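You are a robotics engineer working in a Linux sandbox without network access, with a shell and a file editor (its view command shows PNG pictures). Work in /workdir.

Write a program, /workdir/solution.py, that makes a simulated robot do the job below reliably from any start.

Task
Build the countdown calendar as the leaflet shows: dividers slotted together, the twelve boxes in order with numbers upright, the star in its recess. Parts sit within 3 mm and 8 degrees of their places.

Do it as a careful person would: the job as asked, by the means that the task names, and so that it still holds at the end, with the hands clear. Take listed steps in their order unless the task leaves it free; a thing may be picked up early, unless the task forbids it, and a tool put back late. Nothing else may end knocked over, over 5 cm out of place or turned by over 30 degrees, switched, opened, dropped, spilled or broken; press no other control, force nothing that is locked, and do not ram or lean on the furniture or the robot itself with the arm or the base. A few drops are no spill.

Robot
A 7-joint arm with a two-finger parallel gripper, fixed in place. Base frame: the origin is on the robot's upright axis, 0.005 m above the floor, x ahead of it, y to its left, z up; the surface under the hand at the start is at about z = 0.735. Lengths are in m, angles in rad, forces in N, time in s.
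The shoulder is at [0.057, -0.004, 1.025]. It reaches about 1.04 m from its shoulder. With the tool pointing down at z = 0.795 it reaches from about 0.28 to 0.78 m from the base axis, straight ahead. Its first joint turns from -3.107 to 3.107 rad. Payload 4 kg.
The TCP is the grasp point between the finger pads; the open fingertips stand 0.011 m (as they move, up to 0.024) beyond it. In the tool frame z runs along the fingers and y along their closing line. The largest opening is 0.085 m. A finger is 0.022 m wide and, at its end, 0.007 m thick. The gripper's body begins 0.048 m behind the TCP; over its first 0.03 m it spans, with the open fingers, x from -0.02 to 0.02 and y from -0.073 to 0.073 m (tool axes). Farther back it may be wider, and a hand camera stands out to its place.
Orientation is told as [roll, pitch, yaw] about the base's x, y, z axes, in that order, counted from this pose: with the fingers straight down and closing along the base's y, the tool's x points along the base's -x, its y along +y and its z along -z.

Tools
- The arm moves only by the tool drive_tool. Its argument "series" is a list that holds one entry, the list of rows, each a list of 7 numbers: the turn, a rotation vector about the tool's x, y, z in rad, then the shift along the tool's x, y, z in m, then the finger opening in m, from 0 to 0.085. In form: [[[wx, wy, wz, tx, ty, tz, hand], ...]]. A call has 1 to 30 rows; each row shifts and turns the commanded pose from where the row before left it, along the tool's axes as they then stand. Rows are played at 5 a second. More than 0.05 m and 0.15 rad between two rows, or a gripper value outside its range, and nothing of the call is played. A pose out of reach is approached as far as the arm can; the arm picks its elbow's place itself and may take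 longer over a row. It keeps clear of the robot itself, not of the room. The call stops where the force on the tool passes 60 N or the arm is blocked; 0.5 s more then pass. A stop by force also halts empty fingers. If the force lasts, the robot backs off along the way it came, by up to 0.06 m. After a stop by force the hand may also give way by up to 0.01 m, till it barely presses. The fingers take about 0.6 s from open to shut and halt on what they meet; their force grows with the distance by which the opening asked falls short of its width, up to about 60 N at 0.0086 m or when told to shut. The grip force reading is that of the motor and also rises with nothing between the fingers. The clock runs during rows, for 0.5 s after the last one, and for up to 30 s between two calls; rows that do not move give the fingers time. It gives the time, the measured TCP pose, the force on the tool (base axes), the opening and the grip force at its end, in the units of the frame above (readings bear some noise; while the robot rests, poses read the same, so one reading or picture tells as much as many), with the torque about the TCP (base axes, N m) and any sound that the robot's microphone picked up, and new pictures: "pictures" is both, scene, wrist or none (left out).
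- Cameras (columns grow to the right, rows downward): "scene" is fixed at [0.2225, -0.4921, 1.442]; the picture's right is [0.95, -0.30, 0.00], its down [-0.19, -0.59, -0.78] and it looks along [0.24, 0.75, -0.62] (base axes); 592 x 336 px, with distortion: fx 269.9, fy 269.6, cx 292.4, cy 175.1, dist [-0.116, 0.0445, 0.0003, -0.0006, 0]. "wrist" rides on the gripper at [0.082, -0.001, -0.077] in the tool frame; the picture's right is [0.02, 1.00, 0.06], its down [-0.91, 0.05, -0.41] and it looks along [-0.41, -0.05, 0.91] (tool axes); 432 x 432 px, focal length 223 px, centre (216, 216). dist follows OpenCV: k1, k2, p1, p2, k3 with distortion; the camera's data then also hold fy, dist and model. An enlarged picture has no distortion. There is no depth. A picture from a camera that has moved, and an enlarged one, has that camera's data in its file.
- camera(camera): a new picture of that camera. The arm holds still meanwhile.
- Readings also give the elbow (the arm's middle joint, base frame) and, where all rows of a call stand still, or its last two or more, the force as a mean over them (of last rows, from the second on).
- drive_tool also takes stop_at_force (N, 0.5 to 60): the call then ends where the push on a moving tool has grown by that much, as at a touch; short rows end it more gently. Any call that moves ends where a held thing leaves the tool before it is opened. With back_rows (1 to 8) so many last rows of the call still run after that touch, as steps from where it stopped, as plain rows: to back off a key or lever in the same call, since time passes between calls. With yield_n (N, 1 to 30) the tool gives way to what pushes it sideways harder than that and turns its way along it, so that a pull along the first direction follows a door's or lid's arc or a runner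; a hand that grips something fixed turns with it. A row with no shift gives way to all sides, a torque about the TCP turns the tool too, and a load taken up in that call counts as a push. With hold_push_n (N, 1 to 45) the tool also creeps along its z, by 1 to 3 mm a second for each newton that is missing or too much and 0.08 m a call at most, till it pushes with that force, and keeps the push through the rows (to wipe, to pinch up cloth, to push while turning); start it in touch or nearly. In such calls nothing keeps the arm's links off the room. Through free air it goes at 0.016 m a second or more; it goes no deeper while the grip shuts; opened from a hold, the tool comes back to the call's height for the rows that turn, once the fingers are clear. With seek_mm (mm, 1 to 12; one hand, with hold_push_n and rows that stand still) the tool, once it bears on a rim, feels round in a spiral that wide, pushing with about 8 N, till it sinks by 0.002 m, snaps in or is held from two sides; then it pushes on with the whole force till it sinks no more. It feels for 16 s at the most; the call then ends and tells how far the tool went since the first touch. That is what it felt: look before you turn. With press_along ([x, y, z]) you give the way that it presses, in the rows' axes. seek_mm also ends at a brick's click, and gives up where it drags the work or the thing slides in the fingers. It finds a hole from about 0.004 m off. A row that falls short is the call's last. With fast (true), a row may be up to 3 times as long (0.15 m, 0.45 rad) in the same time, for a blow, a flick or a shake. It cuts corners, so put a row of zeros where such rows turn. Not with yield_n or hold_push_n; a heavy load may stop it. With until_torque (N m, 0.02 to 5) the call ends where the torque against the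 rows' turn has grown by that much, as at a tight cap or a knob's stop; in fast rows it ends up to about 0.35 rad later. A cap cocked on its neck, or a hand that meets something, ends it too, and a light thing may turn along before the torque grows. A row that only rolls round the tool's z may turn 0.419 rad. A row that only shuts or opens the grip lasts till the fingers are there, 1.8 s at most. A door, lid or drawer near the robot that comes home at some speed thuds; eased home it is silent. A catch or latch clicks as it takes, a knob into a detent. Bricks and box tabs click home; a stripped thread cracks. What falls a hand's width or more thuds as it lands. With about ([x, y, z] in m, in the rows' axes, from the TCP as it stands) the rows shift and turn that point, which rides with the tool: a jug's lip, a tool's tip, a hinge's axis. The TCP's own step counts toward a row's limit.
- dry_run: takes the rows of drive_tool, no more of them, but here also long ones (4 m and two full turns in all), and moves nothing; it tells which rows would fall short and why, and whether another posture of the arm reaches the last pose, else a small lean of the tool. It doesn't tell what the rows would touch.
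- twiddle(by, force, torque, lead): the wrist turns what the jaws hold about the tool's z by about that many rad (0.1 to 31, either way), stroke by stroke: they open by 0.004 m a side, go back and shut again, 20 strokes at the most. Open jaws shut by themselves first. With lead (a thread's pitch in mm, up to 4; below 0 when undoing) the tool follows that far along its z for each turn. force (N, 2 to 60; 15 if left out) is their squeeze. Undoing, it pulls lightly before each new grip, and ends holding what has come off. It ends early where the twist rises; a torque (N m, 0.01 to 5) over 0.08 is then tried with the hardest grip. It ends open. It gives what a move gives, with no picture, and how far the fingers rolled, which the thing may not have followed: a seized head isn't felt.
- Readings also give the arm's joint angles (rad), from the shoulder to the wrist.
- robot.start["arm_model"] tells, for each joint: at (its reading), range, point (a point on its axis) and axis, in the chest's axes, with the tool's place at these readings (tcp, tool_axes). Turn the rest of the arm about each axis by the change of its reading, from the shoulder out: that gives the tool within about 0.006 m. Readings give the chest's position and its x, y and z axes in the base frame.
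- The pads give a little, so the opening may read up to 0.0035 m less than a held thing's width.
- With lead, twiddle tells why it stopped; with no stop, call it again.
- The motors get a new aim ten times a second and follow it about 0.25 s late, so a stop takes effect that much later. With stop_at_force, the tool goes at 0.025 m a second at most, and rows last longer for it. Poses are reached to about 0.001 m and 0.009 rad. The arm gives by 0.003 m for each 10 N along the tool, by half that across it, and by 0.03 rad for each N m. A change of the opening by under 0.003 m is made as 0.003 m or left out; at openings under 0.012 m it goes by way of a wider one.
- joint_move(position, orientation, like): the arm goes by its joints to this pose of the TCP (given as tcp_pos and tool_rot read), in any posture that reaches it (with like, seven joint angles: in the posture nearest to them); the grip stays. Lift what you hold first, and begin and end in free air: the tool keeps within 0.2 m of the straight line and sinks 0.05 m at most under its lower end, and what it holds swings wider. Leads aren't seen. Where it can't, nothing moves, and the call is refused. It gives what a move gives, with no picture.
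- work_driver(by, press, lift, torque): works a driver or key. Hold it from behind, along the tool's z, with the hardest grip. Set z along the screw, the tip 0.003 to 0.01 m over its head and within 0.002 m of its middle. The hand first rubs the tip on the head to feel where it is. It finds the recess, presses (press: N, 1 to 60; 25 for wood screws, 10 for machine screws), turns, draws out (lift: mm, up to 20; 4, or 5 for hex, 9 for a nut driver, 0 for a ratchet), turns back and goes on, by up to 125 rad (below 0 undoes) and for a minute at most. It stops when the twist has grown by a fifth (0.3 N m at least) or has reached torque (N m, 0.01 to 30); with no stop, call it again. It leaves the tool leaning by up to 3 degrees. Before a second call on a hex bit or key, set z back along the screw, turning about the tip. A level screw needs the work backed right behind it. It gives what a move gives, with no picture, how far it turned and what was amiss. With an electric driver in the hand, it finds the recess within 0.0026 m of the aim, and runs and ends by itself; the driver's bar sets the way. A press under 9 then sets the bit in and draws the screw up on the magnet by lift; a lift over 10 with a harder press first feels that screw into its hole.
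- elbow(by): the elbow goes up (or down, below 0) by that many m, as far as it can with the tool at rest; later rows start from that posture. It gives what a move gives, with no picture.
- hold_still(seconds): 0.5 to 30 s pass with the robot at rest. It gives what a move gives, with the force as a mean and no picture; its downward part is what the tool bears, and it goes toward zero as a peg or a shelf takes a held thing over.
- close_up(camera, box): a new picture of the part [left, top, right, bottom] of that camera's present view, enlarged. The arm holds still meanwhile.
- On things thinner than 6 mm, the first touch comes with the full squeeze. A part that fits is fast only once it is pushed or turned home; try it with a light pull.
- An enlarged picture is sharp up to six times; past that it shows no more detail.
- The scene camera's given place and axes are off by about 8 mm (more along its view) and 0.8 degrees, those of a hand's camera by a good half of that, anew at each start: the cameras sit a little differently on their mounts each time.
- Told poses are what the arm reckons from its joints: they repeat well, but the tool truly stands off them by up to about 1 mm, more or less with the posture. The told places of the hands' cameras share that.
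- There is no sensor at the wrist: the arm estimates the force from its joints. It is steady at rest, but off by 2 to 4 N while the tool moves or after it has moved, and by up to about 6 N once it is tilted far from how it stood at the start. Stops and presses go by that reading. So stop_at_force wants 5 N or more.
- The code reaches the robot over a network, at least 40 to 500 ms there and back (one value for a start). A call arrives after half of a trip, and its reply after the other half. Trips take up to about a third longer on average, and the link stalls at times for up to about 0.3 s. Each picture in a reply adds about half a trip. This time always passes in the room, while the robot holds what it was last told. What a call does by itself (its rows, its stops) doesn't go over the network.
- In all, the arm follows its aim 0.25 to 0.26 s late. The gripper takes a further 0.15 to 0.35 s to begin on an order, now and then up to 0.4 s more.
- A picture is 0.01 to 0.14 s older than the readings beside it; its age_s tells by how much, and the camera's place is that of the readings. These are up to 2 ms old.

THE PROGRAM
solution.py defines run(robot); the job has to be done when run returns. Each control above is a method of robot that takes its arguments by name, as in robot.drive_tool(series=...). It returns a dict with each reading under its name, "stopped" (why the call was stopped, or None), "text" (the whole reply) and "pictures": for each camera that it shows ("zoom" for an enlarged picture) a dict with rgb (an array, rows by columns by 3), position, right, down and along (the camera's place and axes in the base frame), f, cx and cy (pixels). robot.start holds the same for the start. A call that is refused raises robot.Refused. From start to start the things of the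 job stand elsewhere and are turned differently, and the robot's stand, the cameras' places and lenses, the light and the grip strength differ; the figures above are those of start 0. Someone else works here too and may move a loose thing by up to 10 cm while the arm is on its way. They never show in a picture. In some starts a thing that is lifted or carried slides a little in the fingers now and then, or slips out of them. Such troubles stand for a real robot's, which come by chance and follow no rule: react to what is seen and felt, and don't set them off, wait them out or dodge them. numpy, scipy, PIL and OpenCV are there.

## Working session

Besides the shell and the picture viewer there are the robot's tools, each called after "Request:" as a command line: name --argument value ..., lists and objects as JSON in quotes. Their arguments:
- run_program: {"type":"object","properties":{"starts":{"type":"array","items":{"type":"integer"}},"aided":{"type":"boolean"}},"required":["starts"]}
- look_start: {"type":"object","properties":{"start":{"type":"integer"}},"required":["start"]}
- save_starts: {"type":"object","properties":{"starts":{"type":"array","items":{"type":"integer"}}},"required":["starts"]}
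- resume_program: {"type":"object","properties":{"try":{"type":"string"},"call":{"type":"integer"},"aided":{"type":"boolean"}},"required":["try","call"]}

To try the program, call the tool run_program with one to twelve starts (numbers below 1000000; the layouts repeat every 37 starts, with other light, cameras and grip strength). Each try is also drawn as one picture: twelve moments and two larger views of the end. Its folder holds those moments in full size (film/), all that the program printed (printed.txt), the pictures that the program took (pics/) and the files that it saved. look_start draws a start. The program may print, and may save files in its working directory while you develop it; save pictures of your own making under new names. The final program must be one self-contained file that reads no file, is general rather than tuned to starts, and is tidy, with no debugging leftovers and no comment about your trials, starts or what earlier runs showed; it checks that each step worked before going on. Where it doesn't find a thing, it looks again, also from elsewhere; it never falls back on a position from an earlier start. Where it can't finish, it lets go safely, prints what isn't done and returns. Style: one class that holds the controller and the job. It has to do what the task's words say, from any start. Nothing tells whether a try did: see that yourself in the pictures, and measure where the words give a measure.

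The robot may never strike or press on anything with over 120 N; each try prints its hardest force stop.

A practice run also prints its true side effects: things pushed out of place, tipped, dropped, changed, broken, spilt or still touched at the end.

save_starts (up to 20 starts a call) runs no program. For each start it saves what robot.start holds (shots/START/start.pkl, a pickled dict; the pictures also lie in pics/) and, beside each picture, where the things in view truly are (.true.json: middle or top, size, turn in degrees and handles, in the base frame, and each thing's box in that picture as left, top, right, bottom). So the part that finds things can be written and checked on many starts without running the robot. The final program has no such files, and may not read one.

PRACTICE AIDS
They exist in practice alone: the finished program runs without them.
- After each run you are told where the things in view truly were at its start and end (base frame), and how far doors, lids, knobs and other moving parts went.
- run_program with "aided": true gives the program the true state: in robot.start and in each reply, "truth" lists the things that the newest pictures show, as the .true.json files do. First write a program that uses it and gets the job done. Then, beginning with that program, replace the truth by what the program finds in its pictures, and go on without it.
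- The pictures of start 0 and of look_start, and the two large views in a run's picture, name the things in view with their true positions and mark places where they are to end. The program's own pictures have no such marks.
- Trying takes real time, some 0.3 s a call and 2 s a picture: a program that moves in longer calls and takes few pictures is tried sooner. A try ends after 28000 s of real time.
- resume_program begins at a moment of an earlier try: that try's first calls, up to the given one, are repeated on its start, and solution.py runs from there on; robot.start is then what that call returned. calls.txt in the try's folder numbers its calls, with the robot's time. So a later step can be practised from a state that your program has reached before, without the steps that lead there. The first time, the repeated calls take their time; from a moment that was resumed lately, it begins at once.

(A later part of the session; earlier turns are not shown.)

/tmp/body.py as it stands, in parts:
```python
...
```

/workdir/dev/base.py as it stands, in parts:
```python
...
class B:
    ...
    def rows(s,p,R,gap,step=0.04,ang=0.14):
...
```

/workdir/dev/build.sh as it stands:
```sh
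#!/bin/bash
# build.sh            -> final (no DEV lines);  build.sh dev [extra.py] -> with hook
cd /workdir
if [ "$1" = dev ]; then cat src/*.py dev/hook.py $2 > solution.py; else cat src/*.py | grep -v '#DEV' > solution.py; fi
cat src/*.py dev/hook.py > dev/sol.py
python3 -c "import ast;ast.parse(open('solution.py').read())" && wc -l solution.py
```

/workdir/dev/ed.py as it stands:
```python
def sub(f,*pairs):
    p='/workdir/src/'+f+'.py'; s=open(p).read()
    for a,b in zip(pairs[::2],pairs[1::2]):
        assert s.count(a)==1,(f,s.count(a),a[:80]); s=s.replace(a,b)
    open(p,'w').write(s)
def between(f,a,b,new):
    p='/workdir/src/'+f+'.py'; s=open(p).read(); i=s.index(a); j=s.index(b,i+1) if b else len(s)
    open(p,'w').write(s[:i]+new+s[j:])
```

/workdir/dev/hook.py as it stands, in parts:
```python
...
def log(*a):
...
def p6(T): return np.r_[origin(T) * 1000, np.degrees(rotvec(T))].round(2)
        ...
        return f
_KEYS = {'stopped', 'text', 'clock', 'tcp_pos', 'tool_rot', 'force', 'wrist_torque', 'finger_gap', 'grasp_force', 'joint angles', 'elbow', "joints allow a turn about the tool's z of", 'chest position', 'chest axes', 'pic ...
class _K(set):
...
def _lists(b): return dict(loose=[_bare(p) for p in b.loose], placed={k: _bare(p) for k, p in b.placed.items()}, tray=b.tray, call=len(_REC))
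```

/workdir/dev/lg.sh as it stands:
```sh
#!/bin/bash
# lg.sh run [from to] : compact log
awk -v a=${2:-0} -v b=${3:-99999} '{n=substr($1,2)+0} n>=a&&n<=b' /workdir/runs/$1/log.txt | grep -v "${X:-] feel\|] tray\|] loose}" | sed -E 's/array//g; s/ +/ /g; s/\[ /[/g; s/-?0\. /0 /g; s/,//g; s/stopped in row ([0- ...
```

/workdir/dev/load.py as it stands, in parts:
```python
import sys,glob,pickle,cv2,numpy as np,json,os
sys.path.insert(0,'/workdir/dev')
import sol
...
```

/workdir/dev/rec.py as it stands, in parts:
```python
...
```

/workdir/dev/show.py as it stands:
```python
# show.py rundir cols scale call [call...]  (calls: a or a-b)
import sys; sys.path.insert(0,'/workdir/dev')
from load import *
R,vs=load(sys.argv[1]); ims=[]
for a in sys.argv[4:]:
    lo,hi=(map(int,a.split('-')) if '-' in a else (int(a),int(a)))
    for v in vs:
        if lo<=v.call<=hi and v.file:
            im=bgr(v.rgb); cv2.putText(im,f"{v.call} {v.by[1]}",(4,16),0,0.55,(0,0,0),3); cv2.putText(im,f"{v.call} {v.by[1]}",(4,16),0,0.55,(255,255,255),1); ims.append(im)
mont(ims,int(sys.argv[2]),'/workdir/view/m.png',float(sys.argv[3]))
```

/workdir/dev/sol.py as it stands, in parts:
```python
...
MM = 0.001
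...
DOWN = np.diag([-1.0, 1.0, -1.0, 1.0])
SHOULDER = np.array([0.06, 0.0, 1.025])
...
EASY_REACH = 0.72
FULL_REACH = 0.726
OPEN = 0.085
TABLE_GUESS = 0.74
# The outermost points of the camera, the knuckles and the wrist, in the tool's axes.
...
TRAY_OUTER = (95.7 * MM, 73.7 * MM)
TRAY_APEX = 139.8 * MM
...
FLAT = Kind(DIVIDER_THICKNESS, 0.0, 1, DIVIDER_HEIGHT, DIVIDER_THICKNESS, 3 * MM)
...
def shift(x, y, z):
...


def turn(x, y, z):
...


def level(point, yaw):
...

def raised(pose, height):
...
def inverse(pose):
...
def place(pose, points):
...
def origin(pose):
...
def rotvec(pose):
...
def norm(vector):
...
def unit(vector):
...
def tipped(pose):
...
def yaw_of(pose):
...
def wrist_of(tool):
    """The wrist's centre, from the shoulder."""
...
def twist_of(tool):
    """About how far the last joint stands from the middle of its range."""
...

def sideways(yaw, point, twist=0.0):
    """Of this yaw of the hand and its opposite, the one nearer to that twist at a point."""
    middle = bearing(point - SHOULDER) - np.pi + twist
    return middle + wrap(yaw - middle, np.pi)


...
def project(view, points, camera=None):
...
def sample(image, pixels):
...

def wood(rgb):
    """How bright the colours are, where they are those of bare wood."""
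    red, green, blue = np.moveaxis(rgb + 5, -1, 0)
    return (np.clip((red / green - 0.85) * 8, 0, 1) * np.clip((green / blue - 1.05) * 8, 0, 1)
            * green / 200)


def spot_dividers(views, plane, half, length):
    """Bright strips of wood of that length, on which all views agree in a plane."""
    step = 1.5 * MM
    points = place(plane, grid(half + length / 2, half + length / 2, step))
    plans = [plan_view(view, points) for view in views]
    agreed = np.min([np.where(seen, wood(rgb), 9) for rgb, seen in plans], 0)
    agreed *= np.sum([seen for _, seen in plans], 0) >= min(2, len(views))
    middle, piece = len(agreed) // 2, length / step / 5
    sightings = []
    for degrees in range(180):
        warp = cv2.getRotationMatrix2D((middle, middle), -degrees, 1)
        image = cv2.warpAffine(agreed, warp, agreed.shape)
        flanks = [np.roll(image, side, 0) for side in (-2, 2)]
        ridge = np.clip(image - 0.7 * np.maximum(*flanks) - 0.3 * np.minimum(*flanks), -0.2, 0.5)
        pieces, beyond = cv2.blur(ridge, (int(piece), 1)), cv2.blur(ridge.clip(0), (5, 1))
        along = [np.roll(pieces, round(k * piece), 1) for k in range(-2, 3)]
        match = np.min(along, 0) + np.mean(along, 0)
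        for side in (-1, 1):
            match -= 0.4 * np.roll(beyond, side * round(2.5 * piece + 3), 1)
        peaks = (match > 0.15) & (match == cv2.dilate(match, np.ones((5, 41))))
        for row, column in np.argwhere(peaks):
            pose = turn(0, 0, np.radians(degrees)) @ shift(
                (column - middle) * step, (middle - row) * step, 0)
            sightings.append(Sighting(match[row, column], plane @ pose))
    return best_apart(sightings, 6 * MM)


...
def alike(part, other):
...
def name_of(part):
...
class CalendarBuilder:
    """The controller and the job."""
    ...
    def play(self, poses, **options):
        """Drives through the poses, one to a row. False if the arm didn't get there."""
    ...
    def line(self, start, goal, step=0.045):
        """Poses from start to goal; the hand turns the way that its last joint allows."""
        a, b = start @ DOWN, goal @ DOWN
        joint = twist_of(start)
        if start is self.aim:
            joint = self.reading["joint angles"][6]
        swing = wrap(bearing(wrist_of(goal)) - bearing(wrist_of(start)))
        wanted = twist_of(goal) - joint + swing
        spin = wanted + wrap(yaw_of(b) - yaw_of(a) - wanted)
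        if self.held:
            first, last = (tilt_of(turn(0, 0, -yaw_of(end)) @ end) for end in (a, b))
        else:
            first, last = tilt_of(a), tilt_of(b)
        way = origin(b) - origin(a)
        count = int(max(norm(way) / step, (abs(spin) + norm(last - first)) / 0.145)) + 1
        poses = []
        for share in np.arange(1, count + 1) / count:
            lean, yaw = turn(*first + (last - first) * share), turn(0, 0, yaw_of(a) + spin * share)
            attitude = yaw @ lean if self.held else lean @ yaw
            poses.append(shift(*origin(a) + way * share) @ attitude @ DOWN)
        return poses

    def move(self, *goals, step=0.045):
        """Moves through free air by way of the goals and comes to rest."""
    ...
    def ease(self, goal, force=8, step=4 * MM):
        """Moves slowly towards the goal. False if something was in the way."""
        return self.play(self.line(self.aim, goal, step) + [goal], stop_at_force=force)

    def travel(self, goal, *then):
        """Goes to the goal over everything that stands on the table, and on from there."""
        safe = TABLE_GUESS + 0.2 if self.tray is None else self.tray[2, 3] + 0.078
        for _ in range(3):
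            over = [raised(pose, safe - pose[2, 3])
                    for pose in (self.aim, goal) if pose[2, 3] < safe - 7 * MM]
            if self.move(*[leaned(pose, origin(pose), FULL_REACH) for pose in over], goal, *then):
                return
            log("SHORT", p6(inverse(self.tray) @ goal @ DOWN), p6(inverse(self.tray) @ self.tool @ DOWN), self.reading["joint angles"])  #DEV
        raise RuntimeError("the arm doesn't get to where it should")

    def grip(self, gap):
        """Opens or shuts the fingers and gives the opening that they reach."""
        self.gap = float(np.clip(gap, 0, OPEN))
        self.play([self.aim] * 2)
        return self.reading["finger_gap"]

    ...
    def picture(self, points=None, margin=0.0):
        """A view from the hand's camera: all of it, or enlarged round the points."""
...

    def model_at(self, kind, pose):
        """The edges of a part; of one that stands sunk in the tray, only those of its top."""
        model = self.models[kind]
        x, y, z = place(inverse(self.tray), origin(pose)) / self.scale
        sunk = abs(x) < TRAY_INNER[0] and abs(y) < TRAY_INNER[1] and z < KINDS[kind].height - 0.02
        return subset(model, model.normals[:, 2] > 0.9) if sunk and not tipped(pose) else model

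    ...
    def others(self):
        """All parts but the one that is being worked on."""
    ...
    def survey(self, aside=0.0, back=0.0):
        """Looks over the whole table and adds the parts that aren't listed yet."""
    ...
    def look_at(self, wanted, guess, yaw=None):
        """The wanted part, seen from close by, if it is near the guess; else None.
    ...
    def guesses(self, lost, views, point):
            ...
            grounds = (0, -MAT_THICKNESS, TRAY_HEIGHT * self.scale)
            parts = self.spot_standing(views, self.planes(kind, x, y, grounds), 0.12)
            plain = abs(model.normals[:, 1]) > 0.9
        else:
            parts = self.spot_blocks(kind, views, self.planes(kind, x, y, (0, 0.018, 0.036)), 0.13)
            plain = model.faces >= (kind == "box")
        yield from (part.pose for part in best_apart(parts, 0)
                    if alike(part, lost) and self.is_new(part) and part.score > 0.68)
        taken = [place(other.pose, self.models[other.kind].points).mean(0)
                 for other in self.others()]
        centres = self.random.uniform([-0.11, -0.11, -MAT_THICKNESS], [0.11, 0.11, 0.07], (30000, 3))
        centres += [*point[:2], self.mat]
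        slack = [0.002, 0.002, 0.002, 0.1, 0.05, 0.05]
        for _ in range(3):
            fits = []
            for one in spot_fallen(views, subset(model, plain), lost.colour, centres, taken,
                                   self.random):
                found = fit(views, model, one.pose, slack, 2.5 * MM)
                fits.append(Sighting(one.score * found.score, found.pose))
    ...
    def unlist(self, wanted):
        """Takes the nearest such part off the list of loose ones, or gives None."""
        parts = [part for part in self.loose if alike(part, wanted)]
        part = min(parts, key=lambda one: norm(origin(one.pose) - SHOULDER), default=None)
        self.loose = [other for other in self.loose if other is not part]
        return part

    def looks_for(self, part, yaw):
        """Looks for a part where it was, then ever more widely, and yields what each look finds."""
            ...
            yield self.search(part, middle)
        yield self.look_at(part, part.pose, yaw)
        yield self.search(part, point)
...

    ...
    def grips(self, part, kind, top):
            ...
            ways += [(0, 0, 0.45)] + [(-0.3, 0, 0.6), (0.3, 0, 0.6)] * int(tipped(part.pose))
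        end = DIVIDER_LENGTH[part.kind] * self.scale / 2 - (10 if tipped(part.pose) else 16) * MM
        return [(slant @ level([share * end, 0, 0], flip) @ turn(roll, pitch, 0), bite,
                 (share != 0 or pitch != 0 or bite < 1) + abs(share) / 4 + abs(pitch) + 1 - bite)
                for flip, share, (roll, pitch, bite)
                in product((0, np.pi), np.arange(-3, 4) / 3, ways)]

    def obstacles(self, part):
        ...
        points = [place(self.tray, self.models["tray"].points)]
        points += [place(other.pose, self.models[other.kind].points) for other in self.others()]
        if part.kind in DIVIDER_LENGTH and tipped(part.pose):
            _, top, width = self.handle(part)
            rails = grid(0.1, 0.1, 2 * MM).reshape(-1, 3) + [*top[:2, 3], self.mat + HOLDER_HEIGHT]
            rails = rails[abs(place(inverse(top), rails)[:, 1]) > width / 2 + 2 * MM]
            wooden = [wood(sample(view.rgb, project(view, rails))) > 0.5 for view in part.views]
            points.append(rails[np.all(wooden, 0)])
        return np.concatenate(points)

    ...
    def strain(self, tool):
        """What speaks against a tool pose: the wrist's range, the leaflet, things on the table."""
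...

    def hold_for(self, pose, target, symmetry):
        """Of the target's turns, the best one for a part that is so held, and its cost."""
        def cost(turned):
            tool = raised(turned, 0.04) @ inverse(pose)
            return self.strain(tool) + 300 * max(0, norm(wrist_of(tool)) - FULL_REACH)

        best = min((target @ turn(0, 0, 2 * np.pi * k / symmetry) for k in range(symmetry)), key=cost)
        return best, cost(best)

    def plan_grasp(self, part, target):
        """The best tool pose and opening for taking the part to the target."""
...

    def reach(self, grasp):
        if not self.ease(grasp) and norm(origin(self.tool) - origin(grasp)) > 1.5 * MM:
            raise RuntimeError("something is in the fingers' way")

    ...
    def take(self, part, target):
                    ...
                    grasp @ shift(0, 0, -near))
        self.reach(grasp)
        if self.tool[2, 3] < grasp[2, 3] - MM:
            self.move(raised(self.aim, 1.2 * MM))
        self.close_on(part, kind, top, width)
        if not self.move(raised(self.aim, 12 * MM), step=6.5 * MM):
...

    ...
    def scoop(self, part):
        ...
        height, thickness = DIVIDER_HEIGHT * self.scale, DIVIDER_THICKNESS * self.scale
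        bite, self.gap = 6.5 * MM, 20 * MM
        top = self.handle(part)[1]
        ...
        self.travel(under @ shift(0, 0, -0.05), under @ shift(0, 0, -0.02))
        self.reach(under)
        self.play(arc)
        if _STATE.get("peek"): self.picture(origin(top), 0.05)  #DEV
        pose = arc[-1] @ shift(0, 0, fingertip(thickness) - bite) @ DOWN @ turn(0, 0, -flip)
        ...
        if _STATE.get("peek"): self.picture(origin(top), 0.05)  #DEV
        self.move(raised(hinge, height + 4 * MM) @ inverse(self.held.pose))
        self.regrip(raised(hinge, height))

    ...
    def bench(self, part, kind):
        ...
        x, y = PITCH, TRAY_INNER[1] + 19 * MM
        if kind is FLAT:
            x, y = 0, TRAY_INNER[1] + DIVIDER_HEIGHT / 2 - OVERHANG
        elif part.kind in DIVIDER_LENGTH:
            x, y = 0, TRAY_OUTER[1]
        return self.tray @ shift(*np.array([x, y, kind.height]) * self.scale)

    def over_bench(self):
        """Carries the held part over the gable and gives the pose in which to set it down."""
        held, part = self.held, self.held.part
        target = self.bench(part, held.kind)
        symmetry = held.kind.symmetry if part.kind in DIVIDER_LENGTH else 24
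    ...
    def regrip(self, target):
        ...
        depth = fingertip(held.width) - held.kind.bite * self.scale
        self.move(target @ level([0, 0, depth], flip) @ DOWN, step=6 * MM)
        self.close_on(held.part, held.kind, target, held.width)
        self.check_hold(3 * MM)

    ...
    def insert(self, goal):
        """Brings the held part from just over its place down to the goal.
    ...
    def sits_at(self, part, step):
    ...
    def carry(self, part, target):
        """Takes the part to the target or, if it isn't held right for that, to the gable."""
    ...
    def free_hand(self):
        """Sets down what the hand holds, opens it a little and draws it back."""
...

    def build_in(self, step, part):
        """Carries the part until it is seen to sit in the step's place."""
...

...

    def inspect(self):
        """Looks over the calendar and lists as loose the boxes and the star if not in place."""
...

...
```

View /workdir/view/m.png

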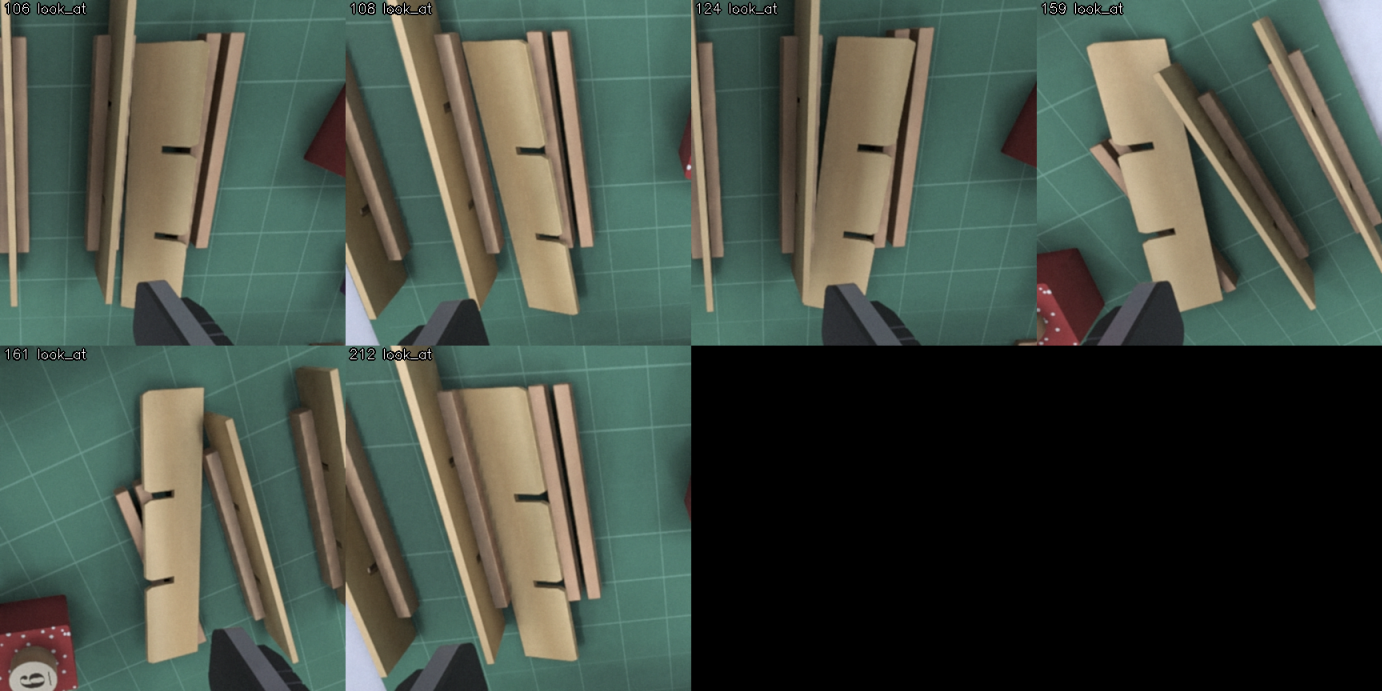

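```bash
cd /workdir && cat > /tmp/e.py <<'EOF'
import sys; sys.path.insert(0,'/workdir/dev')
from ed import *
sub('e_control',
'''            poses.append(shift(*origin(a) + way * share) @ attitude @ DOWN)
''','''            poses.append(drawn_in(shift(*origin(a) + way * share) @ attitude @ DOWN))
''',
'''        """Moves slowly towards the goal. False if something was in the way."""
        return self.play(self.line(self.aim, goal, step) + [goal], stop_at_force=force)
''','''        """Moves slowly down to the goal, or until it touches, and rests without pressing."""
        self.play(self.line(self.aim, goal, step) + [goal], stop_at_force=force)
        lag = self.tool[2, 3] - self.aim[2, 3]
        if lag > 0.8 * MM:
            self.play([raised(self.aim, lag)] * 2)
''',
'''        self.play([self.aim] * 2)
        return''','''        self.play([self.aim] * 2, stop_at_force=25)
        return''',
'''FULL_REACH) for pose in over]''','''FULL_REACH) for pose in over]''')
sub('b_geometry','''def sideways(''','''def drawn_in(tool):
    """The tool pose, shifted towards the shoulder no more than the arm's reach demands."""
    wrist = wrist_of(tool)
    return shift(*unit(wrist) * min(0, UTMOST_REACH - norm(wrist))) @ tool


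def sideways(''')
sub('a_head','FULL_REACH = 0.726\n','FULL_REACH = 0.726\nUTMOST_REACH = 0.731\n')
between('d_parts','def wood(rgb)','def spot_dividers','''def wood(rgb):
    """How far the colours are those of bare wood, from 0 to 1."""
    red, green, blue = np.moveaxis(rgb + 5, -1, 0)
    return np.clip((red / green - 0.85) * 8, 0, 1) * np.clip((green / blue - 1.05) * 8, 0, 1)


''')
sub('d_parts','np.where(seen, wood(rgb), 9)','np.where(seen, wood(rgb) * (rgb[..., 1] + 5) / 200, 9)\n                    ')
sub('f_find',
'''    def model_at(self, kind, pose):''','''    def over_tray(self, points):
        """Which of the points lie over the tray, or beside its gable."""
        x, y, _ = place(inverse(self.tray), points).T / self.scale
        return (abs(x) < TRAY_OUTER[0]) & (y > -TRAY_OUTER[1]) & (y < TRAY_APEX)

    def points_of(self, part):
        return place(part.pose, self.models[part.kind].points)

    def model_at(self, kind, pose):''',
'''        taken = [place(other.pose, self.models[other.kind].points).mean(0)
                 for other in self.others()]
''','''        taken = [self.points_of(other).mean(0) for other in self.others()]
''',
'''        """Takes the nearest such part off the list of loose ones, or gives None."""
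        parts = [part for part in self.loose if alike(part, wanted)]
        part = min(parts, key=lambda one: norm(origin(one.pose) - SHOULDER), default=None)
''','''        """Takes such a part off the list of loose ones: the nearest that stands, or the topmost."""
        def order(part):
            middle = self.points_of(part).mean(0)
            return (1, -middle[2]) if tipped(part.pose) else (0, norm(middle - SHOULDER))

        part = min((part for part in self.loose if alike(part, wanted)), key=order, default=None)
''')
sub('g_job',
'(10 if tipped(part.pose) else 16) * MM','(1 if tipped(part.pose) else 16) * MM',
'np.arange(-3, 4) / 3, ways','np.arange(-count, count + 1) / count, ways',
'''        return [(slant @''','''        count = 12 if kind is FLAT else 3
        return [(slant @''',
'''        points += [place(other.pose, self.models[other.kind].points) for other in self.others()]
''','''        points += [self.points_of(other) for other in self.others()]
''',
'''            rails = rails[abs(place(inverse(top), rails)[:, 1]) > width / 2 + 2 * MM]
            wooden = [wood(sample(view.rgb, project(view, rails))) > 0.5 for view in part.views]
            points.append(rails[np.all(wooden, 0)])
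''','''            beside = abs(place(inverse(top), rails)[:, 1]) > width / 2 + 2 * MM
            wooden = [wood(sample(view.rgb, project(view, rails))) > 0.5 for view in part.views]
            points.append(rails[np.all([beside, ~self.over_tray(rails), *wooden], 0)])
''',
'''    def hold_for(self, pose, target, symmetry):
        """Of the target's turns, the best one for a part that is so held, and its cost."""
        def cost(turned):
            tool = raised(turned, 0.04) @ inverse(pose)
            return self.strain(tool) + 300 * max(0, norm(wrist_of(tool)) - FULL_REACH)

        best = min((target @ turn(0, 0, 2 * np.pi * k / symmetry) for k in range(symmetry)), key=cost)
        return best, cost(best)
''','''    def hold_for(self, pose, target, symmetry):
        """Of the target's turns, the best one for a part that is so held, and its cost."""
        options = []
        for angle in np.arange(symmetry) * 2 * np.pi / symmetry:
            turned = target @ turn(0, 0, angle)
            tool = raised(turned, 0.04) @ inverse(pose)
            cost = self.strain(tool) + 300 * max(0, norm(wrist_of(tool)) - FULL_REACH)
            options.append((cost + 0.1 * abs(twist_of(tool) - twist_of(self.aim)), turned, cost))
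        return min(options, key=lambda option: option[0])[1:]
''',
'''    def reach(self, grasp):
        if not self.ease(grasp) and norm(origin(self.tool) - origin(grasp)) > 1.5 * MM:
            raise''','''    def reach(self, grasp, tolerance):
        self.ease(grasp)
        if norm(origin(self.tool) - origin(grasp)) > tolerance:
            raise''',
'''        self.reach(grasp)
        if self.tool[2, 3] < grasp[2, 3] - MM:
            self.move(raised(self.aim, 1.2 * MM))
''','''        if kind is FLAT:
            # The fingertips feel for the ground and then close just clear of it.
            self.reach(raised(grasp, -2.5 * MM), 5.5 * MM)
            log("ground", (self.tool[2, 3] - grasp[2, 3]) * 1000, (self.aim[2, 3] - grasp[2, 3]) * 1000, self.reading["force"])  #DEV
            self.move(raised(self.aim, self.tool[2, 3] - self.aim[2, 3] + 1.5 * MM))
        else:
            self.reach(grasp, 2 * MM)
            if self.tool[2, 3] < grasp[2, 3] - MM:
                self.move(raised(self.aim, 1.2 * MM))
''',
'bite, self.gap = 6.5 * MM, 20 * MM','bite, self.gap = 9 * MM, 20 * MM',
'''        self.reach(under)
        self.play(arc)
''','''        self.reach(under, 4 * MM)
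        log("under", p6(inverse(under) @ self.tool), self.reading["force"])  #DEV
        self.play(arc)
''',
'raised(hinge, height + 4 * MM)','raised(hinge, height + 6 * MM)',
'''        self.move(target @ level([0, 0, depth], flip) @ DOWN, step=6 * MM)
''','''        self.reach(target @ level([0, 0, depth], flip) @ DOWN, 3 * MM)
''')
between('g_job','    def build_in(self','    def inspect','''    def build_in(self, step):
        """Carries a part until it is seen to sit in the step's place, and gives that part."""
        self.misses = np.zeros((0, 4, 4))
        if not any(alike(step, part) for part in self.loose):
            self.survey(0.1, -0.1)
        part = self.unlist(step)
        for _ in range(16):
            target = self.tray @ step.spot
            seen = part and next(filter(None, self.looks_for(part, target)), None)
            if not seen:
                raise RuntimeError("a part is nowhere to be seen")
            part.pose, part.views = seen.pose, seen.views
            if self.sits_at(part, step):
                return part
            if tipped(part.pose) and not self.over_tray(self.points_of(part)).any():
                self.loose.append(part)
                fallen, part = part, self.unlist(step)
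                if part is not fallen:
                    continue
            try:
                self.carry(part, target)
            except RuntimeError as trouble:
                log("TROUBLE", trouble, p6(inverse(self.tray) @ self.tool @ DOWN)); print(len(_REC), end=" ")  #DEV
                print(f"{name_of(part)}: {trouble}")
                self.free_hand()
        raise RuntimeError("a part won't go into its place")

    def build(self):
        """Does the steps that aren't done, in their order."""
        for index, step in enumerate(self.steps):
            if index not in self.placed:
                log("=====", step.kind, step.number)  #DEV
                _STATE.setdefault("lists", {})[index] = _lists(self)  #DEV
                if index >= _STATE.get("until", 99): return  #DEV
                self.placed[index] = self.build_in(step)

''')
sub('f_find','def looks_for(self, part, yaw):','def looks_for(self, part, target):',
'yield self.look_at(part, part.pose, yaw)','yield self.look_at(part, part.pose, yaw_of(self.plan_grasp(part, target)[0] @ DOWN))')
EOF
python3 /tmp/e.py; grep -n "self.ease(" src/*.py | cut -c1-140; sed -i "s/'mean force'}/'mean force', 'stops so far'}/" dev/hook.py
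cat > dev/x_drop.py <<'EOF'

# ---- dev: open the fingers by chance while carrying (once per step)
_rng=[None]; _travel=CalendarBuilder.travel; _play=CalendarBuilder.play; _arm=[False]; _done=set()
def print(*a,**k):
    if str(a[0]).startswith(("Stopped","Traceback")) or len(str(a[0]))>300: __import__("builtins").print(str(a[0])[:60] if a[0][0]=="S" else a[0])
def _tr(self,goal,*a,**k):
    if _rng[0] is None: _rng[0]=np.random.default_rng(int(self.robot.start["pictures"]["wrist"]["rgb"].sum()))
    _arm[0]=bool(self.held) and len(self.placed) not in _done and _rng[0].random()<_P[self.held.part.kind]
    if self.held: _done.add(len(self.placed))
    return _travel(self,goal,*a,**k)
def _pl(self,poses,**o):
    if _arm[0] and self.held:
        _arm[0]=False; r=_rng[0]; n=min(len(poses)-2,26)
        k=int(r.integers(0,n)) if r.random()<0.5 else int(r.integers(0,3))
        log("DROP",self.held.part.kind,self.held.part.number,k,n); rows=[]
        for i,pose in enumerate(poses[:k+3]):
            step=inverse(self.aim)@pose; row=np.round([*rotvec(step),*origin(step),self.gap+(0.012 if i>=k else 0)],4)
            self.aim=self.aim@shift(*row[3:6])@turn(*row[:3]); rows.append(row.tolist())
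        self.robot.drive_tool(series=[rows])
        return _play(self,[self.aim]*3)
    return _play(self,poses,**o)
CalendarBuilder.travel=_tr; CalendarBuilder.play=_pl
EOF
(cat dev/x_drop.py; echo '_P={"long":0.7,"short":0.7,"box":0,"star":0}; _STATE["until"]=5') > /tmp/xd.py; dev/build.sh dev /tmp/xd.py
```

```text
src/g_job.py:108:        self.ease(grasp)
src/g_job.py:240:        self.ease(raised(target, -0.5 * MM) @ inverse(held.pose), 6, 1.5 * MM)
src/g_job.py:294:            self.ease(raised(self.aim, goal[2, 3] - self.aim[2, 3]), 8, step)
src/g_job.py:423:                    self.ease(raised(self.aim, self.mat - self.aim[2, 3]), 6)
1677 solution.py
```

```bash
cd /workdir && python3 dev/mkres.py runs/021_start93 96 n=3
```

```text
1667 solution.py
```

Request:
resume_program --try "021_start93" --call 96

```text
start 93: the program ran to its end; ended at 509 s after 215 calls; force stops 0; side effects: the hand isn't clear of count short; picture: runs/022_start93/film.png
truly, at the start (base frame, m): long divider middle [0.393, 0.604, 0.767], turned 131.0 degrees; long divider middle [0.454, 0.632, 0.767], turned 128.0 degrees; short divider middle [0.667, 0.268, 0.767], turned 130.0 degrees; short divider middle [0.686, 0.291, 0.767], turned 131.0 degrees; short divider middle [0.718, 0.318, 0.767], turned 131.0 degrees; green countdown box middle [0.568, 0.149, 0.772], turned 125.0 degrees; white countdown box middle [0.415, 0.307, 0.772], turned 5.0 degrees; gold countdown box middle [0.309, 0.594, 0.772], turned 98.0 degrees; pink countdown box middle [0.336, 0.39, 0.772], turned -136.0 degrees; blue countdown box middle [0.392, 0.497, 0.772], turned 17.0 degrees; red countdown box middle [0.603, 0.213, 0.772], turned 114.0 degrees; teal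 countdown box middle [0.174, 0.516, 0.77], turned -37.0 degrees; cream countdown box middle [0.816, 0.276, 0.767], turned 58.0 degrees; yellow countdown box middle [0.285, 0.532, 0.772], turned -123.0 degrees; purple countdown box middle [0.533, 0.243, 0.772], turned -55.0 degrees; silver countdown box middle [0.324, 0.457, 0.772], turned 103.0 degrees
truly, at the end (base frame, m): long divider middle [0.512, 0.416, 0.77], turned 131.0 degrees; long divider middle [0.481, 0.389, 0.77], turned 131.0 degrees; short divider middle [0.666, 0.29, 0.758], turned 131.0 degrees; short divider middle [0.469, 0.433, 0.77], turned -139.0 degrees; short divider middle [0.523, 0.371, 0.77], turned -139.0 degrees; green countdown box middle [0.573, 0.151, 0.772], turned 126.0 degrees; white countdown box middle [0.418, 0.307, 0.772], turned 5.0 degrees; gold countdown box middle [0.311, 0.594, 0.772], turned 98.0 degrees; pink countdown box middle [0.34, 0.39, 0.772], turned -135.0 degrees; blue countdown box middle [0.394, 0.498, 0.772], turned 17.0 degrees; red countdown box middle [0.608, 0.216, 0.772], turned 114.0 degrees; teal countdown box middle [0.174, 0.515, 0.769], turned -40.0 degrees; cream countdown box middle [0.819, 0.278, 0.767], turned 53.0 degrees; yellow countdown box middle [0.287, 0.531, 0.772], turned -123.0 degrees; purple countdown box middle [0.537, 0.244, 0.772], turned -54.0 degrees; silver countdown box middle [0.327, 0.456, 0.772], turned 104.0 degrees
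62 short divider: the fingers missed it
73 short divider: the fingers missed it
84 short divider: the fingers missed it
95 short divider: the fingers missed it
106 short divider: the fingers missed it
117 short divider: the fingers missed it
127 short divider: the fingers missed it
138 short divider: the fingers missed it
156 short divider: something is in the fingers' way
164 short divider: something is in the fingers' way
172 short divider: something is in the fingers' way
180 short divider: something is in the fingers' way
188 short divider: something is in the fingers' way
196 short divider: something is in the fingers' way
204 short divider: something is in the fingers' way
212 short divider: something is in the fingers' way
Traceback (most recent call last):
  File "solution.py", line 1645, in run
    _main(b)
    ~~~~~^^^
  File "solution.py", line 1667, in _main
    def _main(b): b.build()
                  ~~~~~~~^^
  File "solution.py", line 1572, in build
    self.placed[index] = self.build_in(step)
                         ~~~~~~~~~~~~~^^^^^^
  File "solution.py", line 1563, in build_in
    raise RuntimeError("a part won't go into its place")
RuntimeError: a part won't go into its place
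```

```bash
cd /workdir && X="] feel\|] tray\|] loose\|] hold" dev/lg.sh 022_start93 | cut -c1-130 | head -60
```

```text
[0] ===== short 0
[6] fallen 0.4259 [189.78 38.39 -18.82 67.59 1.29 1.85]
[10] look short (0 0.82 ([0.8 -1.5 -0.9 -1.1 1.7 -2. ]) ([189.6 64.  -27.8 -113.4 -2.9 -1.6]))
[10] grasp 0.171 -1.303 [0 0 7.98 0 0 180 ] 0.01079 0
[14] look short (0 0.87 ([-0.2 0.2 0  0  0  0 ]) ([209.3 76.  -3.7 0  0  0.1]))
[14] grasp 0.171 -1.302 [0 0 7.98 0 0 180 ] 0.01079 0
[17] gripped 0.005306 80.6 [-0.1 0.8 1.0] [0.41 0.06 7.7 -0.18 -0.18 -179.86]
[24] STOP row 2s [-0.1 0.8 1.2] 0.0028
[24] sunk [0.2991 0.0194 0.2064] [-0.1 0.8 1.2]
[26] grasp 0.002609 -0.1142 [0 0 7.98 0 0 180 ] 0.01079 0
[30] look short (0 0.89 ([0.2 -0.5 0.8 0.1 0.1 0 ]) ([-40.5 0.2 0.8 0  0.2 90 ]))
[30] ===== short 0
[30] grasp 1.686 -1.463 [-20.48 0 10.16 -26.9 0 177.98] 0.01079 0
[34] look short (0 0.87 ([0.2 0.2 0  2.5 -0.2 -0.1]) ([209.6 117.5 -3.7 0  0  0 ]))
[34] grasp 0.9005 -1.317 [-0.12 -0.46 8.29 -0.68 -2.61 179.98] 0.01079 0
[37] gripped 0.005306 79.8 [-1.9 0.6 0.9] [0.13 -0.96 8.5 -0.63 -2.52 179.94]
[47] sunk [0.6605 0.2631 0.177 ] [-1.9 1.0 2.0]
[49] grasp 0.0001253 0.02503 [0 0 7.98 0 0 180 ] 0.01079 0
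[53] look short (0 0.88 ([0.1 -0.6 0.6 0  0.2 -0.1]) ([41.6 0.1 0.6 -0.1 0.2 89.9]))
[53] ===== short 0
[53] grasp 1.456 -1.422 [57.15 -3.31 23.51 8.59 0 0 ] 0.03474 0
[57] look short (0 0.82 ([0  -0.2 0  0.1 0.2 0.1]) ([189.9 63.2 -27.6 -113.3 -2.6 -1.8]))
[57] grasp 1.388 -1.403 [41.56 -3.31 23.51 8.59 0 0 ] 0.03476 0
[60] ground -0.7349 -0.8509 [-0.5 0.1 0.7]
[62] gripped -2.663 0 [-0.6 -0.1 2.8] [41.62 -4.23 25.48 8.42 -0.05 0.05]
[62] TROUBLE the fingers missed it [147.27 53.88 -2.43 3.87 -13.12 -178.63]
[64] grasp 1.456 -1.425 [57.15 -3.31 23.51 8.59 0 0 ] 0.03476 0
[68] look short (0 0.78 ([0.2 -0.6 1.9 2.1 1.6 0.4]) ([190  65.2 -27.8 -111.2 -1.1 -3.1]))
[68] grasp 1.465 -1.455 [57.15 -3.3 23.51 8.59 0 0 ] 0.03507 0
[71] ground 0.4766 0.377 [-0.4 0.3 3.0]
[73] gripped -2.57 0.1 [-0.6 1.5 2.4] [57.1 -4.29 26.49 8.49 -0.12 -0.24]
[73] TROUBLE the fingers missed it [131.54 57.14 -2.53 -3.91 13.25 178.35]
[75] grasp 4.397 -1.433 [41.56 -3.3 23.51 8.59 0 0 ] 0.03507 0
[79] look short (0 0.87 ([2.1 0.2 0.7 3.1 2.  2.3]) ([192.1 65.7 -28.1 -108.  2.4 -3.4]))
[79] grasp 4.426 -1.468 [46.76 -3.3 23.51 8.59 0 0 ] 0.03544 0
[82] ground -0.9956 -1.057 [0.4 -0.1 0.8]
[84] gripped -2.943 0.3 [-2.4 -0.3 5.6] [46.51 -2.96 25.21 8.6 0.01 -0.06]
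[84] TROUBLE the fingers missed it [144.5 58.2 -2.43 -1.45 13.28 175.97]
[86] grasp 4.495 -1.49 [62.35 -3.3 23.51 8.59 0 0 ] 0.03544 0
[90] look short (0 0.91 ([1.  -0.2 -0.2 0.8 1.8 0.1]) ([193.1 65.5 -27.9 -107.1 3.7 -5. ]))
[90] grasp 4.505 -1.522 [62.35 -3.3 23.51 8.59 0 0 ] 0.03553 0
[93] ground -0.5778 -0.7586 [-0.7 1.0 1.5]
[95] gripped -3.029 0.1 [-0.4 2.2 2.3] [62.62 -3.81 25.34 8.47 0.12 0.18]
[95] TROUBLE the fingers missed it [129.11 61.7 -2.83 -2.06 13.05 174.45]
[97] grasp 7.336 -1.349 [-62.35 -3.3 23.51 8.59 0 0 ] 0.03153 5.28
[101] look short (0 0.8 ([0.9 -1.  4.8 -1.3 -2.7 -1. ]) ([194.4 70.3 -28.2 -108.5 0.9 -3.2]))
[101] grasp 7.422 -1.452 [46.76 -3.3 23.51 8.59 0 0 ] 0.03539 0
[104] ground -0.3439 -0.5519 [0.9 2.5 2.0]
[106] gripped -2.887 0.6 [-2.2 -1.1 3.3] [46.35 -2.83 25.66 8.77 -0.14 -0.22]
[106] TROUBLE the fingers missed it [146.84 61.72 -2.53 -2.18 13.61 176.88]
[108] grasp 7.491 -1.474 [62.35 -3.3 23.51 8.59 0 0 ] 0.03539 0
[112] look short (0 0.87 ([0.8 0.2 0.5 0.5 -0.1 0.8]) ([195.2 70.7 -28.6 -108.  1.6 -2.6]))
[112] grasp 7.489 -1.469 [62.35 -3.3 23.51 8.59 0 0 ] 0.03544 0
[115] ground -0.6381 -0.7313 [-0.4 1.1 0.8]
[117] gripped -2.945 0.4 [-0.5 -0.2 3.2] [62.57 -3.41 25.68 8.6 -0.01 -0.04]
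[117] TROUBLE the fingers missed it [131.8 63.48 -2.53 -1.22 13.33 176.96]
[119] grasp 9.166 -1.382 [0 -3.3 23.51 8.59 0 0 ] 0.03544 8.952
[123] look short (0 0.89 ([2.4 -1.1 -4.3 1.2 6.3 0.2]) ([197.4 66.8 -26.2 -106.5 6.  -8.4]))
[123] grasp 1.473 -1.408 [-62.35 -3.3 23.51 8.59 0 0 ] 0.03558 0
[125] ground -2.745 -2.472 [-0.4 1.8 1.0]
```

```bash
cd /workdir && python3 dev/rec.py runs/022_start93 58-63 71-73 | cut -c1-150; sed -n 155,160p runs/022_start93/calls.txt | cut -c1-100
cat > /tmp/b.py <<'EOF'
def _main(b):
    def peek():
        b.picture(place(b.tool,[0,0,0.02]),0.03); log("g",b.gap,b.reading["finger_gap"],b.reading["grasp_force"],b.reading["force"],p6(inverse(b.tray)@b.tool)[:3],b.reading["clock"])
    peek()
    for g in (0.031,0.028,0.025,0.022,0.019):
        b.grip(g); peek()
EOF
python3 dev/mkres.py runs/022_start93 61 slip=0 /tmp/b.py
```

```text
58 drive 6 265.5 [ 146.3   56.6   20.     3.9  -13.3 -178.5] [0.5, 1.4, 0.4] [-0.04, 0.02, -0.27] 0.0347 0.0  
59 drive 8 267.8 [ 147.1   53.7   -5.2    3.9  -13.1 -178.6] [-0.7, -0.2, 3.1] [-0.04, -0.15, -0.1] 0.0347 0.1  
60 drive 2 268.9 [ 147.2   53.7   -5.1    3.9  -13.3 -178.5] [-0.5, 0.1, 0.7] [-0.07, -0.13, -0.11] 0.0347 0.1  
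61 drive 2 269.9 [ 147.1   53.4   -3.4    4.1  -13.2 -178.5] [-1.0, 1.2, 1.2] [-0.1, -0.28, 0.0] 0.0347 0.1  
62 drive 2 271.4 [ 147.3   53.9   -2.4    3.9  -13.1 -178.6] [-0.6, -0.1, 2.8] [0.24, -0.08, -0.16] 0.0241 0.0  
63 drive 2 272.7 [ 147.3   53.5   -2.8    3.9  -13.1 -178.6] [0.0, -0.1, 2.7] [0.18, 0.15, -0.28] 0.0276 0.1  
71 drive 2 285.1 [131.1  56.3  -5.   -4.   13.3 178.8] [-0.4, 0.3, 3.0] [0.23, -0.1, -0.02] 0.0357 0.1  
72 drive 2 286.3 [132.2  56.6  -3.2  -4.   13.3 178.8] [0.9, 1.0, -0.1] [-0.12, 0.14, -0.1] 0.0357 0.0  
73 drive 2 287.8 [131.5  57.1  -2.5  -3.9  13.2 178.4] [-0.6, 1.5, 2.4] [0.03, -0.27, -0.2] 0.0245 0.1  
155 265.5 s drive_tool
156 267.8 s drive_tool
157 268.9 s drive_tool
158 269.9 s drive_tool
159 271.4 s drive_tool
160 272.7 s drive_tool
1673 solution.py
```

Request:
resume_program --try "022_start93" --call 158

```text
start 93: the program ran to its end; ended at 280 s after 12 calls; force stops 0; side effects: the hand isn't clear of count long; picture: runs/023_start93/film.png
truly, at the start (base frame, m): long divider middle [0.393, 0.604, 0.767], turned 131.0 degrees; long divider middle [0.454, 0.632, 0.767], turned 128.0 degrees; short divider middle [0.667, 0.268, 0.767], turned 130.0 degrees; short divider middle [0.686, 0.291, 0.767], turned 131.0 degrees; short divider middle [0.718, 0.318, 0.767], turned 131.0 degrees; green countdown box middle [0.568, 0.149, 0.772], turned 125.0 degrees; white countdown box middle [0.415, 0.307, 0.772], turned 5.0 degrees; gold countdown box middle [0.309, 0.594, 0.772], turned 98.0 degrees; pink countdown box middle [0.336, 0.39, 0.772], turned -136.0 degrees; blue countdown box middle [0.392, 0.497, 0.772], turned 17.0 degrees; red countdown box middle [0.603, 0.213, 0.772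], turned 114.0 degrees; teal countdown box middle [0.174, 0.516, 0.77], turned -37.0 degrees; cream countdown box middle [0.816, 0.276, 0.767], turned 58.0 degrees; yellow countdown box middle [0.285, 0.532, 0.772], turned -123.0 degrees; purple countdown box middle [0.533, 0.243, 0.772], turned -55.0 degrees; silver countdown box middle [0.324, 0.457, 0.772], turned 103.0 degrees
truly, at the end (base frame, m): long divider middle [0.509, 0.416, 0.77], turned 131.0 degrees; long divider middle [0.478, 0.389, 0.77], turned 131.0 degrees; short divider middle [0.483, 0.432, 0.786], turned -133.0 degrees; green countdown box middle [0.568, 0.149, 0.772], turned 125.0 degrees; white countdown box middle [0.415, 0.307, 0.772], turned 5.0 degrees; gold countdown box middle [0.309, 0.594, 0.772], turned 98.0 degrees; pink countdown box middle [0.336, 0.39, 0.772], turned -136.0 degrees; blue countdown box middle [0.392, 0.497, 0.772], turned 17.0 degrees; red countdown box middle [0.603, 0.214, 0.772], turned 114.0 degrees; teal countdown box middle [0.174, 0.516, 0.77], turned -37.0 degrees; yellow countdown box middle [0.285, 0.532, 0.772], turned -123.0 degrees; purple countdown box middle [0.533, 0.243, 0.772], turned -55.0 degrees; silver countdown box middle [0.324, 0.457, 0.772], turned 104.0 degrees; gold star middle [0.638, 0.083, 0.761], turned 178.0 degrees; red calendar frame middle [0.517, 0.422, 0.768], turned -49.0 degrees; green project board middle [0.489, 0.399, 0.755], turned -49.0 degrees
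```

```bash
cd /workdir && dev/lg.sh 023_start93; python3 dev/show.py runs/023_start93 3 1 1-20
```

```text
[1] g 0.035 0.0347 0.1 [-1.9 1.4 1.6] [-54.59 17.54 29.57] 271.2
[3] g 0.031 0.0308 0.3 [-1.8 1.4 1.5] [-54.58 17.4 29.47] 272.9
[5] g 0.028 0.028 0.1 [-1.8 1.5 1.5] [-54.58 17.4 29.47] 274.7
[7] g 0.025 0.0248 0.1 [-1.8 1.5 1.6] [-54.52 17.48 29.47] 276.1
[9] g 0.022 0.0217 0.1 [-1.8 1.4 1.5] [-54.58 17.4 29.47] 278
[11] g 0.019 0.0189 0.3 [-1.8 1.5 1.4] [-54.66 17.47 29.47] 279.8
[11] real time 5.88 cpu 0.555
```

View /workdir/view/m.png

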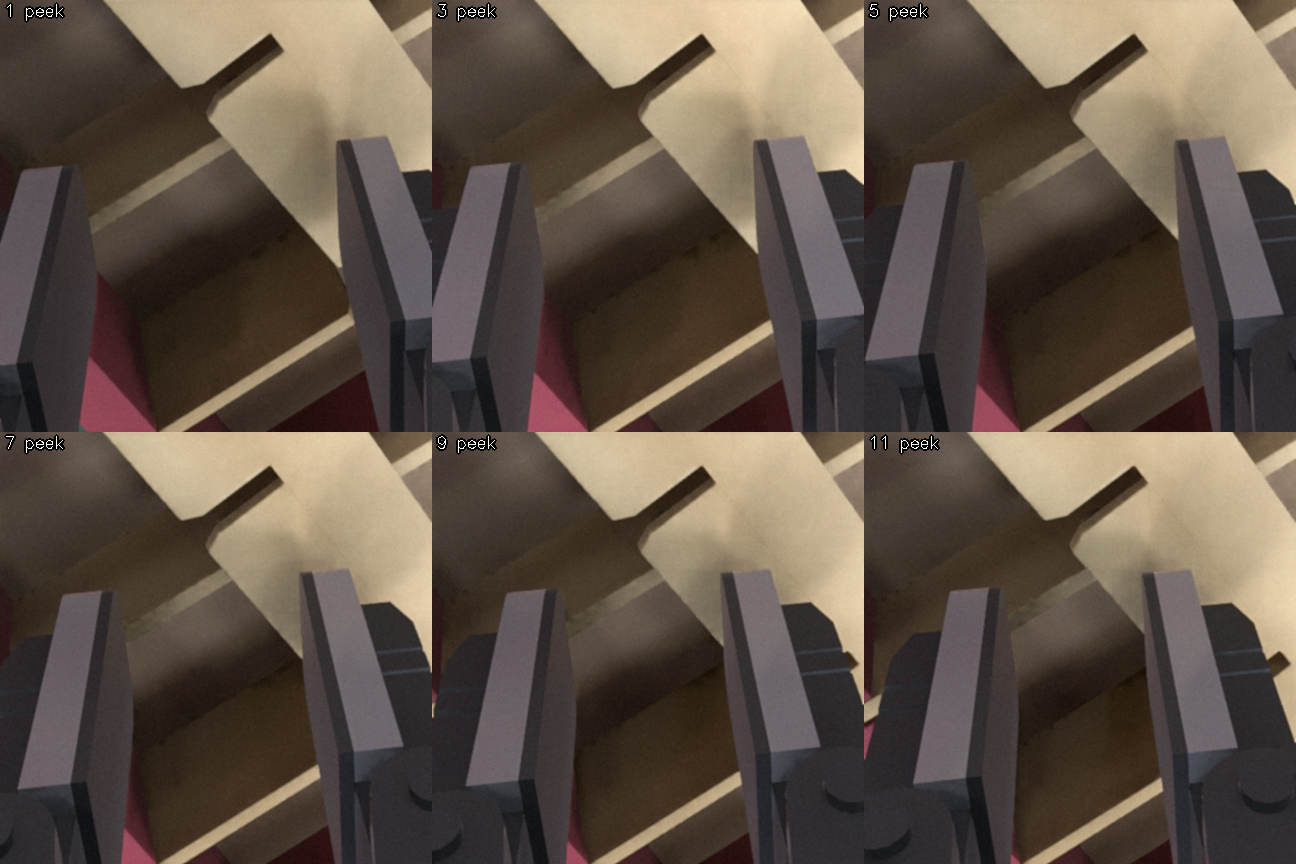

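```bash
cd /workdir; cat > /tmp/b.py <<'EOF'
_co=CalendarBuilder.close_on
def _c(b,part,kind,top,width):
    if kind is not FLAT: return _co(b,part,kind,top,width)
    def peek():
        b.picture(place(b.tool,[0,0,0.02]),0.03); log("g",b.gap,b.reading["finger_gap"],b.reading["grasp_force"],b.reading["force"],p6(inverse(b.tray)@b.tool)[:3],b.reading["clock"])
    peek()
    for g in (0.031,0.028,0.025,0.022,0.019):
        b.grip(g); peek()
    raise SystemError
CalendarBuilder.close_on=_c
def _main(b):
    with suppress(SystemError): b.build()
EOF
python3 dev/mkres.py runs/021_start93 96 n=3 /tmp/b.py
```

```text
1679 solution.py
```

Request:
resume_program --try "021_start93" --call 96

```text
start 93: the program ran to its end; ended at 257 s after 58 calls; force stops 0; side effects: none; picture: runs/024_start93/film.png
truly, at the start (base frame, m): long divider middle [0.393, 0.604, 0.767], turned 131.0 degrees; long divider middle [0.454, 0.632, 0.767], turned 128.0 degrees; short divider middle [0.667, 0.268, 0.767], turned 130.0 degrees; short divider middle [0.686, 0.291, 0.767], turned 131.0 degrees; short divider middle [0.718, 0.318, 0.767], turned 131.0 degrees; green countdown box middle [0.568, 0.149, 0.772], turned 125.0 degrees; white countdown box middle [0.415, 0.307, 0.772], turned 5.0 degrees; gold countdown box middle [0.309, 0.594, 0.772], turned 98.0 degrees; pink countdown box middle [0.336, 0.39, 0.772], turned -136.0 degrees; blue countdown box middle [0.392, 0.497, 0.772], turned 17.0 degrees; red countdown box middle [0.603, 0.213, 0.772], turned 114.0 degrees; teal countdown box middle [0.174, 0.516, 0.77], turned -37.0 degrees; cream countdown box middle [0.816, 0.276, 0.767], turned 58.0 degrees; yellow countdown box middle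 [0.285, 0.532, 0.772], turned -123.0 degrees; purple countdown box middle [0.533, 0.243, 0.772], turned -55.0 degrees; silver countdown box middle [0.324, 0.457, 0.772], turned 103.0 degrees
truly, at the end (base frame, m): long divider middle [0.508, 0.414, 0.77], turned 131.0 degrees; long divider middle [0.477, 0.387, 0.77], turned 131.0 degrees; short divider middle [0.466, 0.432, 0.77], turned -139.0 degrees; short divider middle [0.52, 0.37, 0.77], turned -139.0 degrees; short divider middle [0.493, 0.4, 0.77], turned -139.0 degrees; green countdown box middle [0.568, 0.149, 0.772], turned 125.0 degrees; white countdown box middle [0.415, 0.307, 0.772], turned 5.0 degrees; gold countdown box middle [0.309, 0.594, 0.772], turned 98.0 degrees; pink countdown box middle [0.336, 0.39, 0.772], turned -136.0 degrees; blue countdown box middle [0.392, 0.497, 0.772], turned 17.0 degrees; red countdown box middle [0.603, 0.213, 0.772], turned 114.0 degrees; teal countdown box middle [0.174, 0.516, 0.77], turned -37.0 degrees; yellow countdown box middle [0.285, 0.532, 0.772], turned -123.0 degrees; purple countdown box middle [0.533, 0.243, 0.772], turned -55.0 degrees; silver countdown box middle [0.324, 0.456, 0.772], turned 104.0 degrees; brown countdown box middle [0.699, 0.067, 0.767], turned 15.0 degrees
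```

```bash
cd /workdir && dev/lg.sh 024_start93 | tail -11; n=$(grep -m1 "] g " runs/024_start93/log.txt | sed -E 's/\[([0-9]+).*/\1/'); python3 dev/show.py runs/024_start93 3 0.9 $n-999
```

```text
[32] ===== short 0
[32] grasp 1.686 -1.463 [-20.48 0 10.16 -26.9 0 177.98] 0.01079 0
[36] look short (0 0.88 ([0.1 0  0  2.5 -0.2 -0.1]) ([209.8 116.7 -3.7 0  0  0 ]))
[36] grasp 0.9005 -1.317 [-0.12 -0.46 8.29 -0.68 -2.61 179.98] 0.01079 0
[39] gripped 0.005306 80.2 [0.6 0.9 1.1] [-0.19 -0.59 8.4 0.63 2.34 -179.91]
[42] hold 0.8 24 [0.0002 -0.3367 -0.0194] [-0.0068 -0.0004 0.3128] [0.1315 -0.3367 8.3859]
[51] sunk [0.4082 0.4224 0.388 ] [-0.9 1.3 0.1]
[53] grasp 0.0003853 -0.04389 [0 0 7.98 0 0 180 ] 0.01079 0
[57] look short (0 0.9 ([0.1 -0.2 0.9 0.1 0.2 0 ]) ([0.2 0.1 0.9 -0.1 0.2 90 ]))
[57] ===== box 1
[57] real time 74.95 cpu 3.981Traceback (most recent call last):
  File "/workdir/dev/show.py", line 6, in <module>
    lo,hi=(map(int,a.split('-')) if '-' in a else (int(a),int(a)))
    ^^^^^
ValueError: invalid literal for int() with base 10: ''
```

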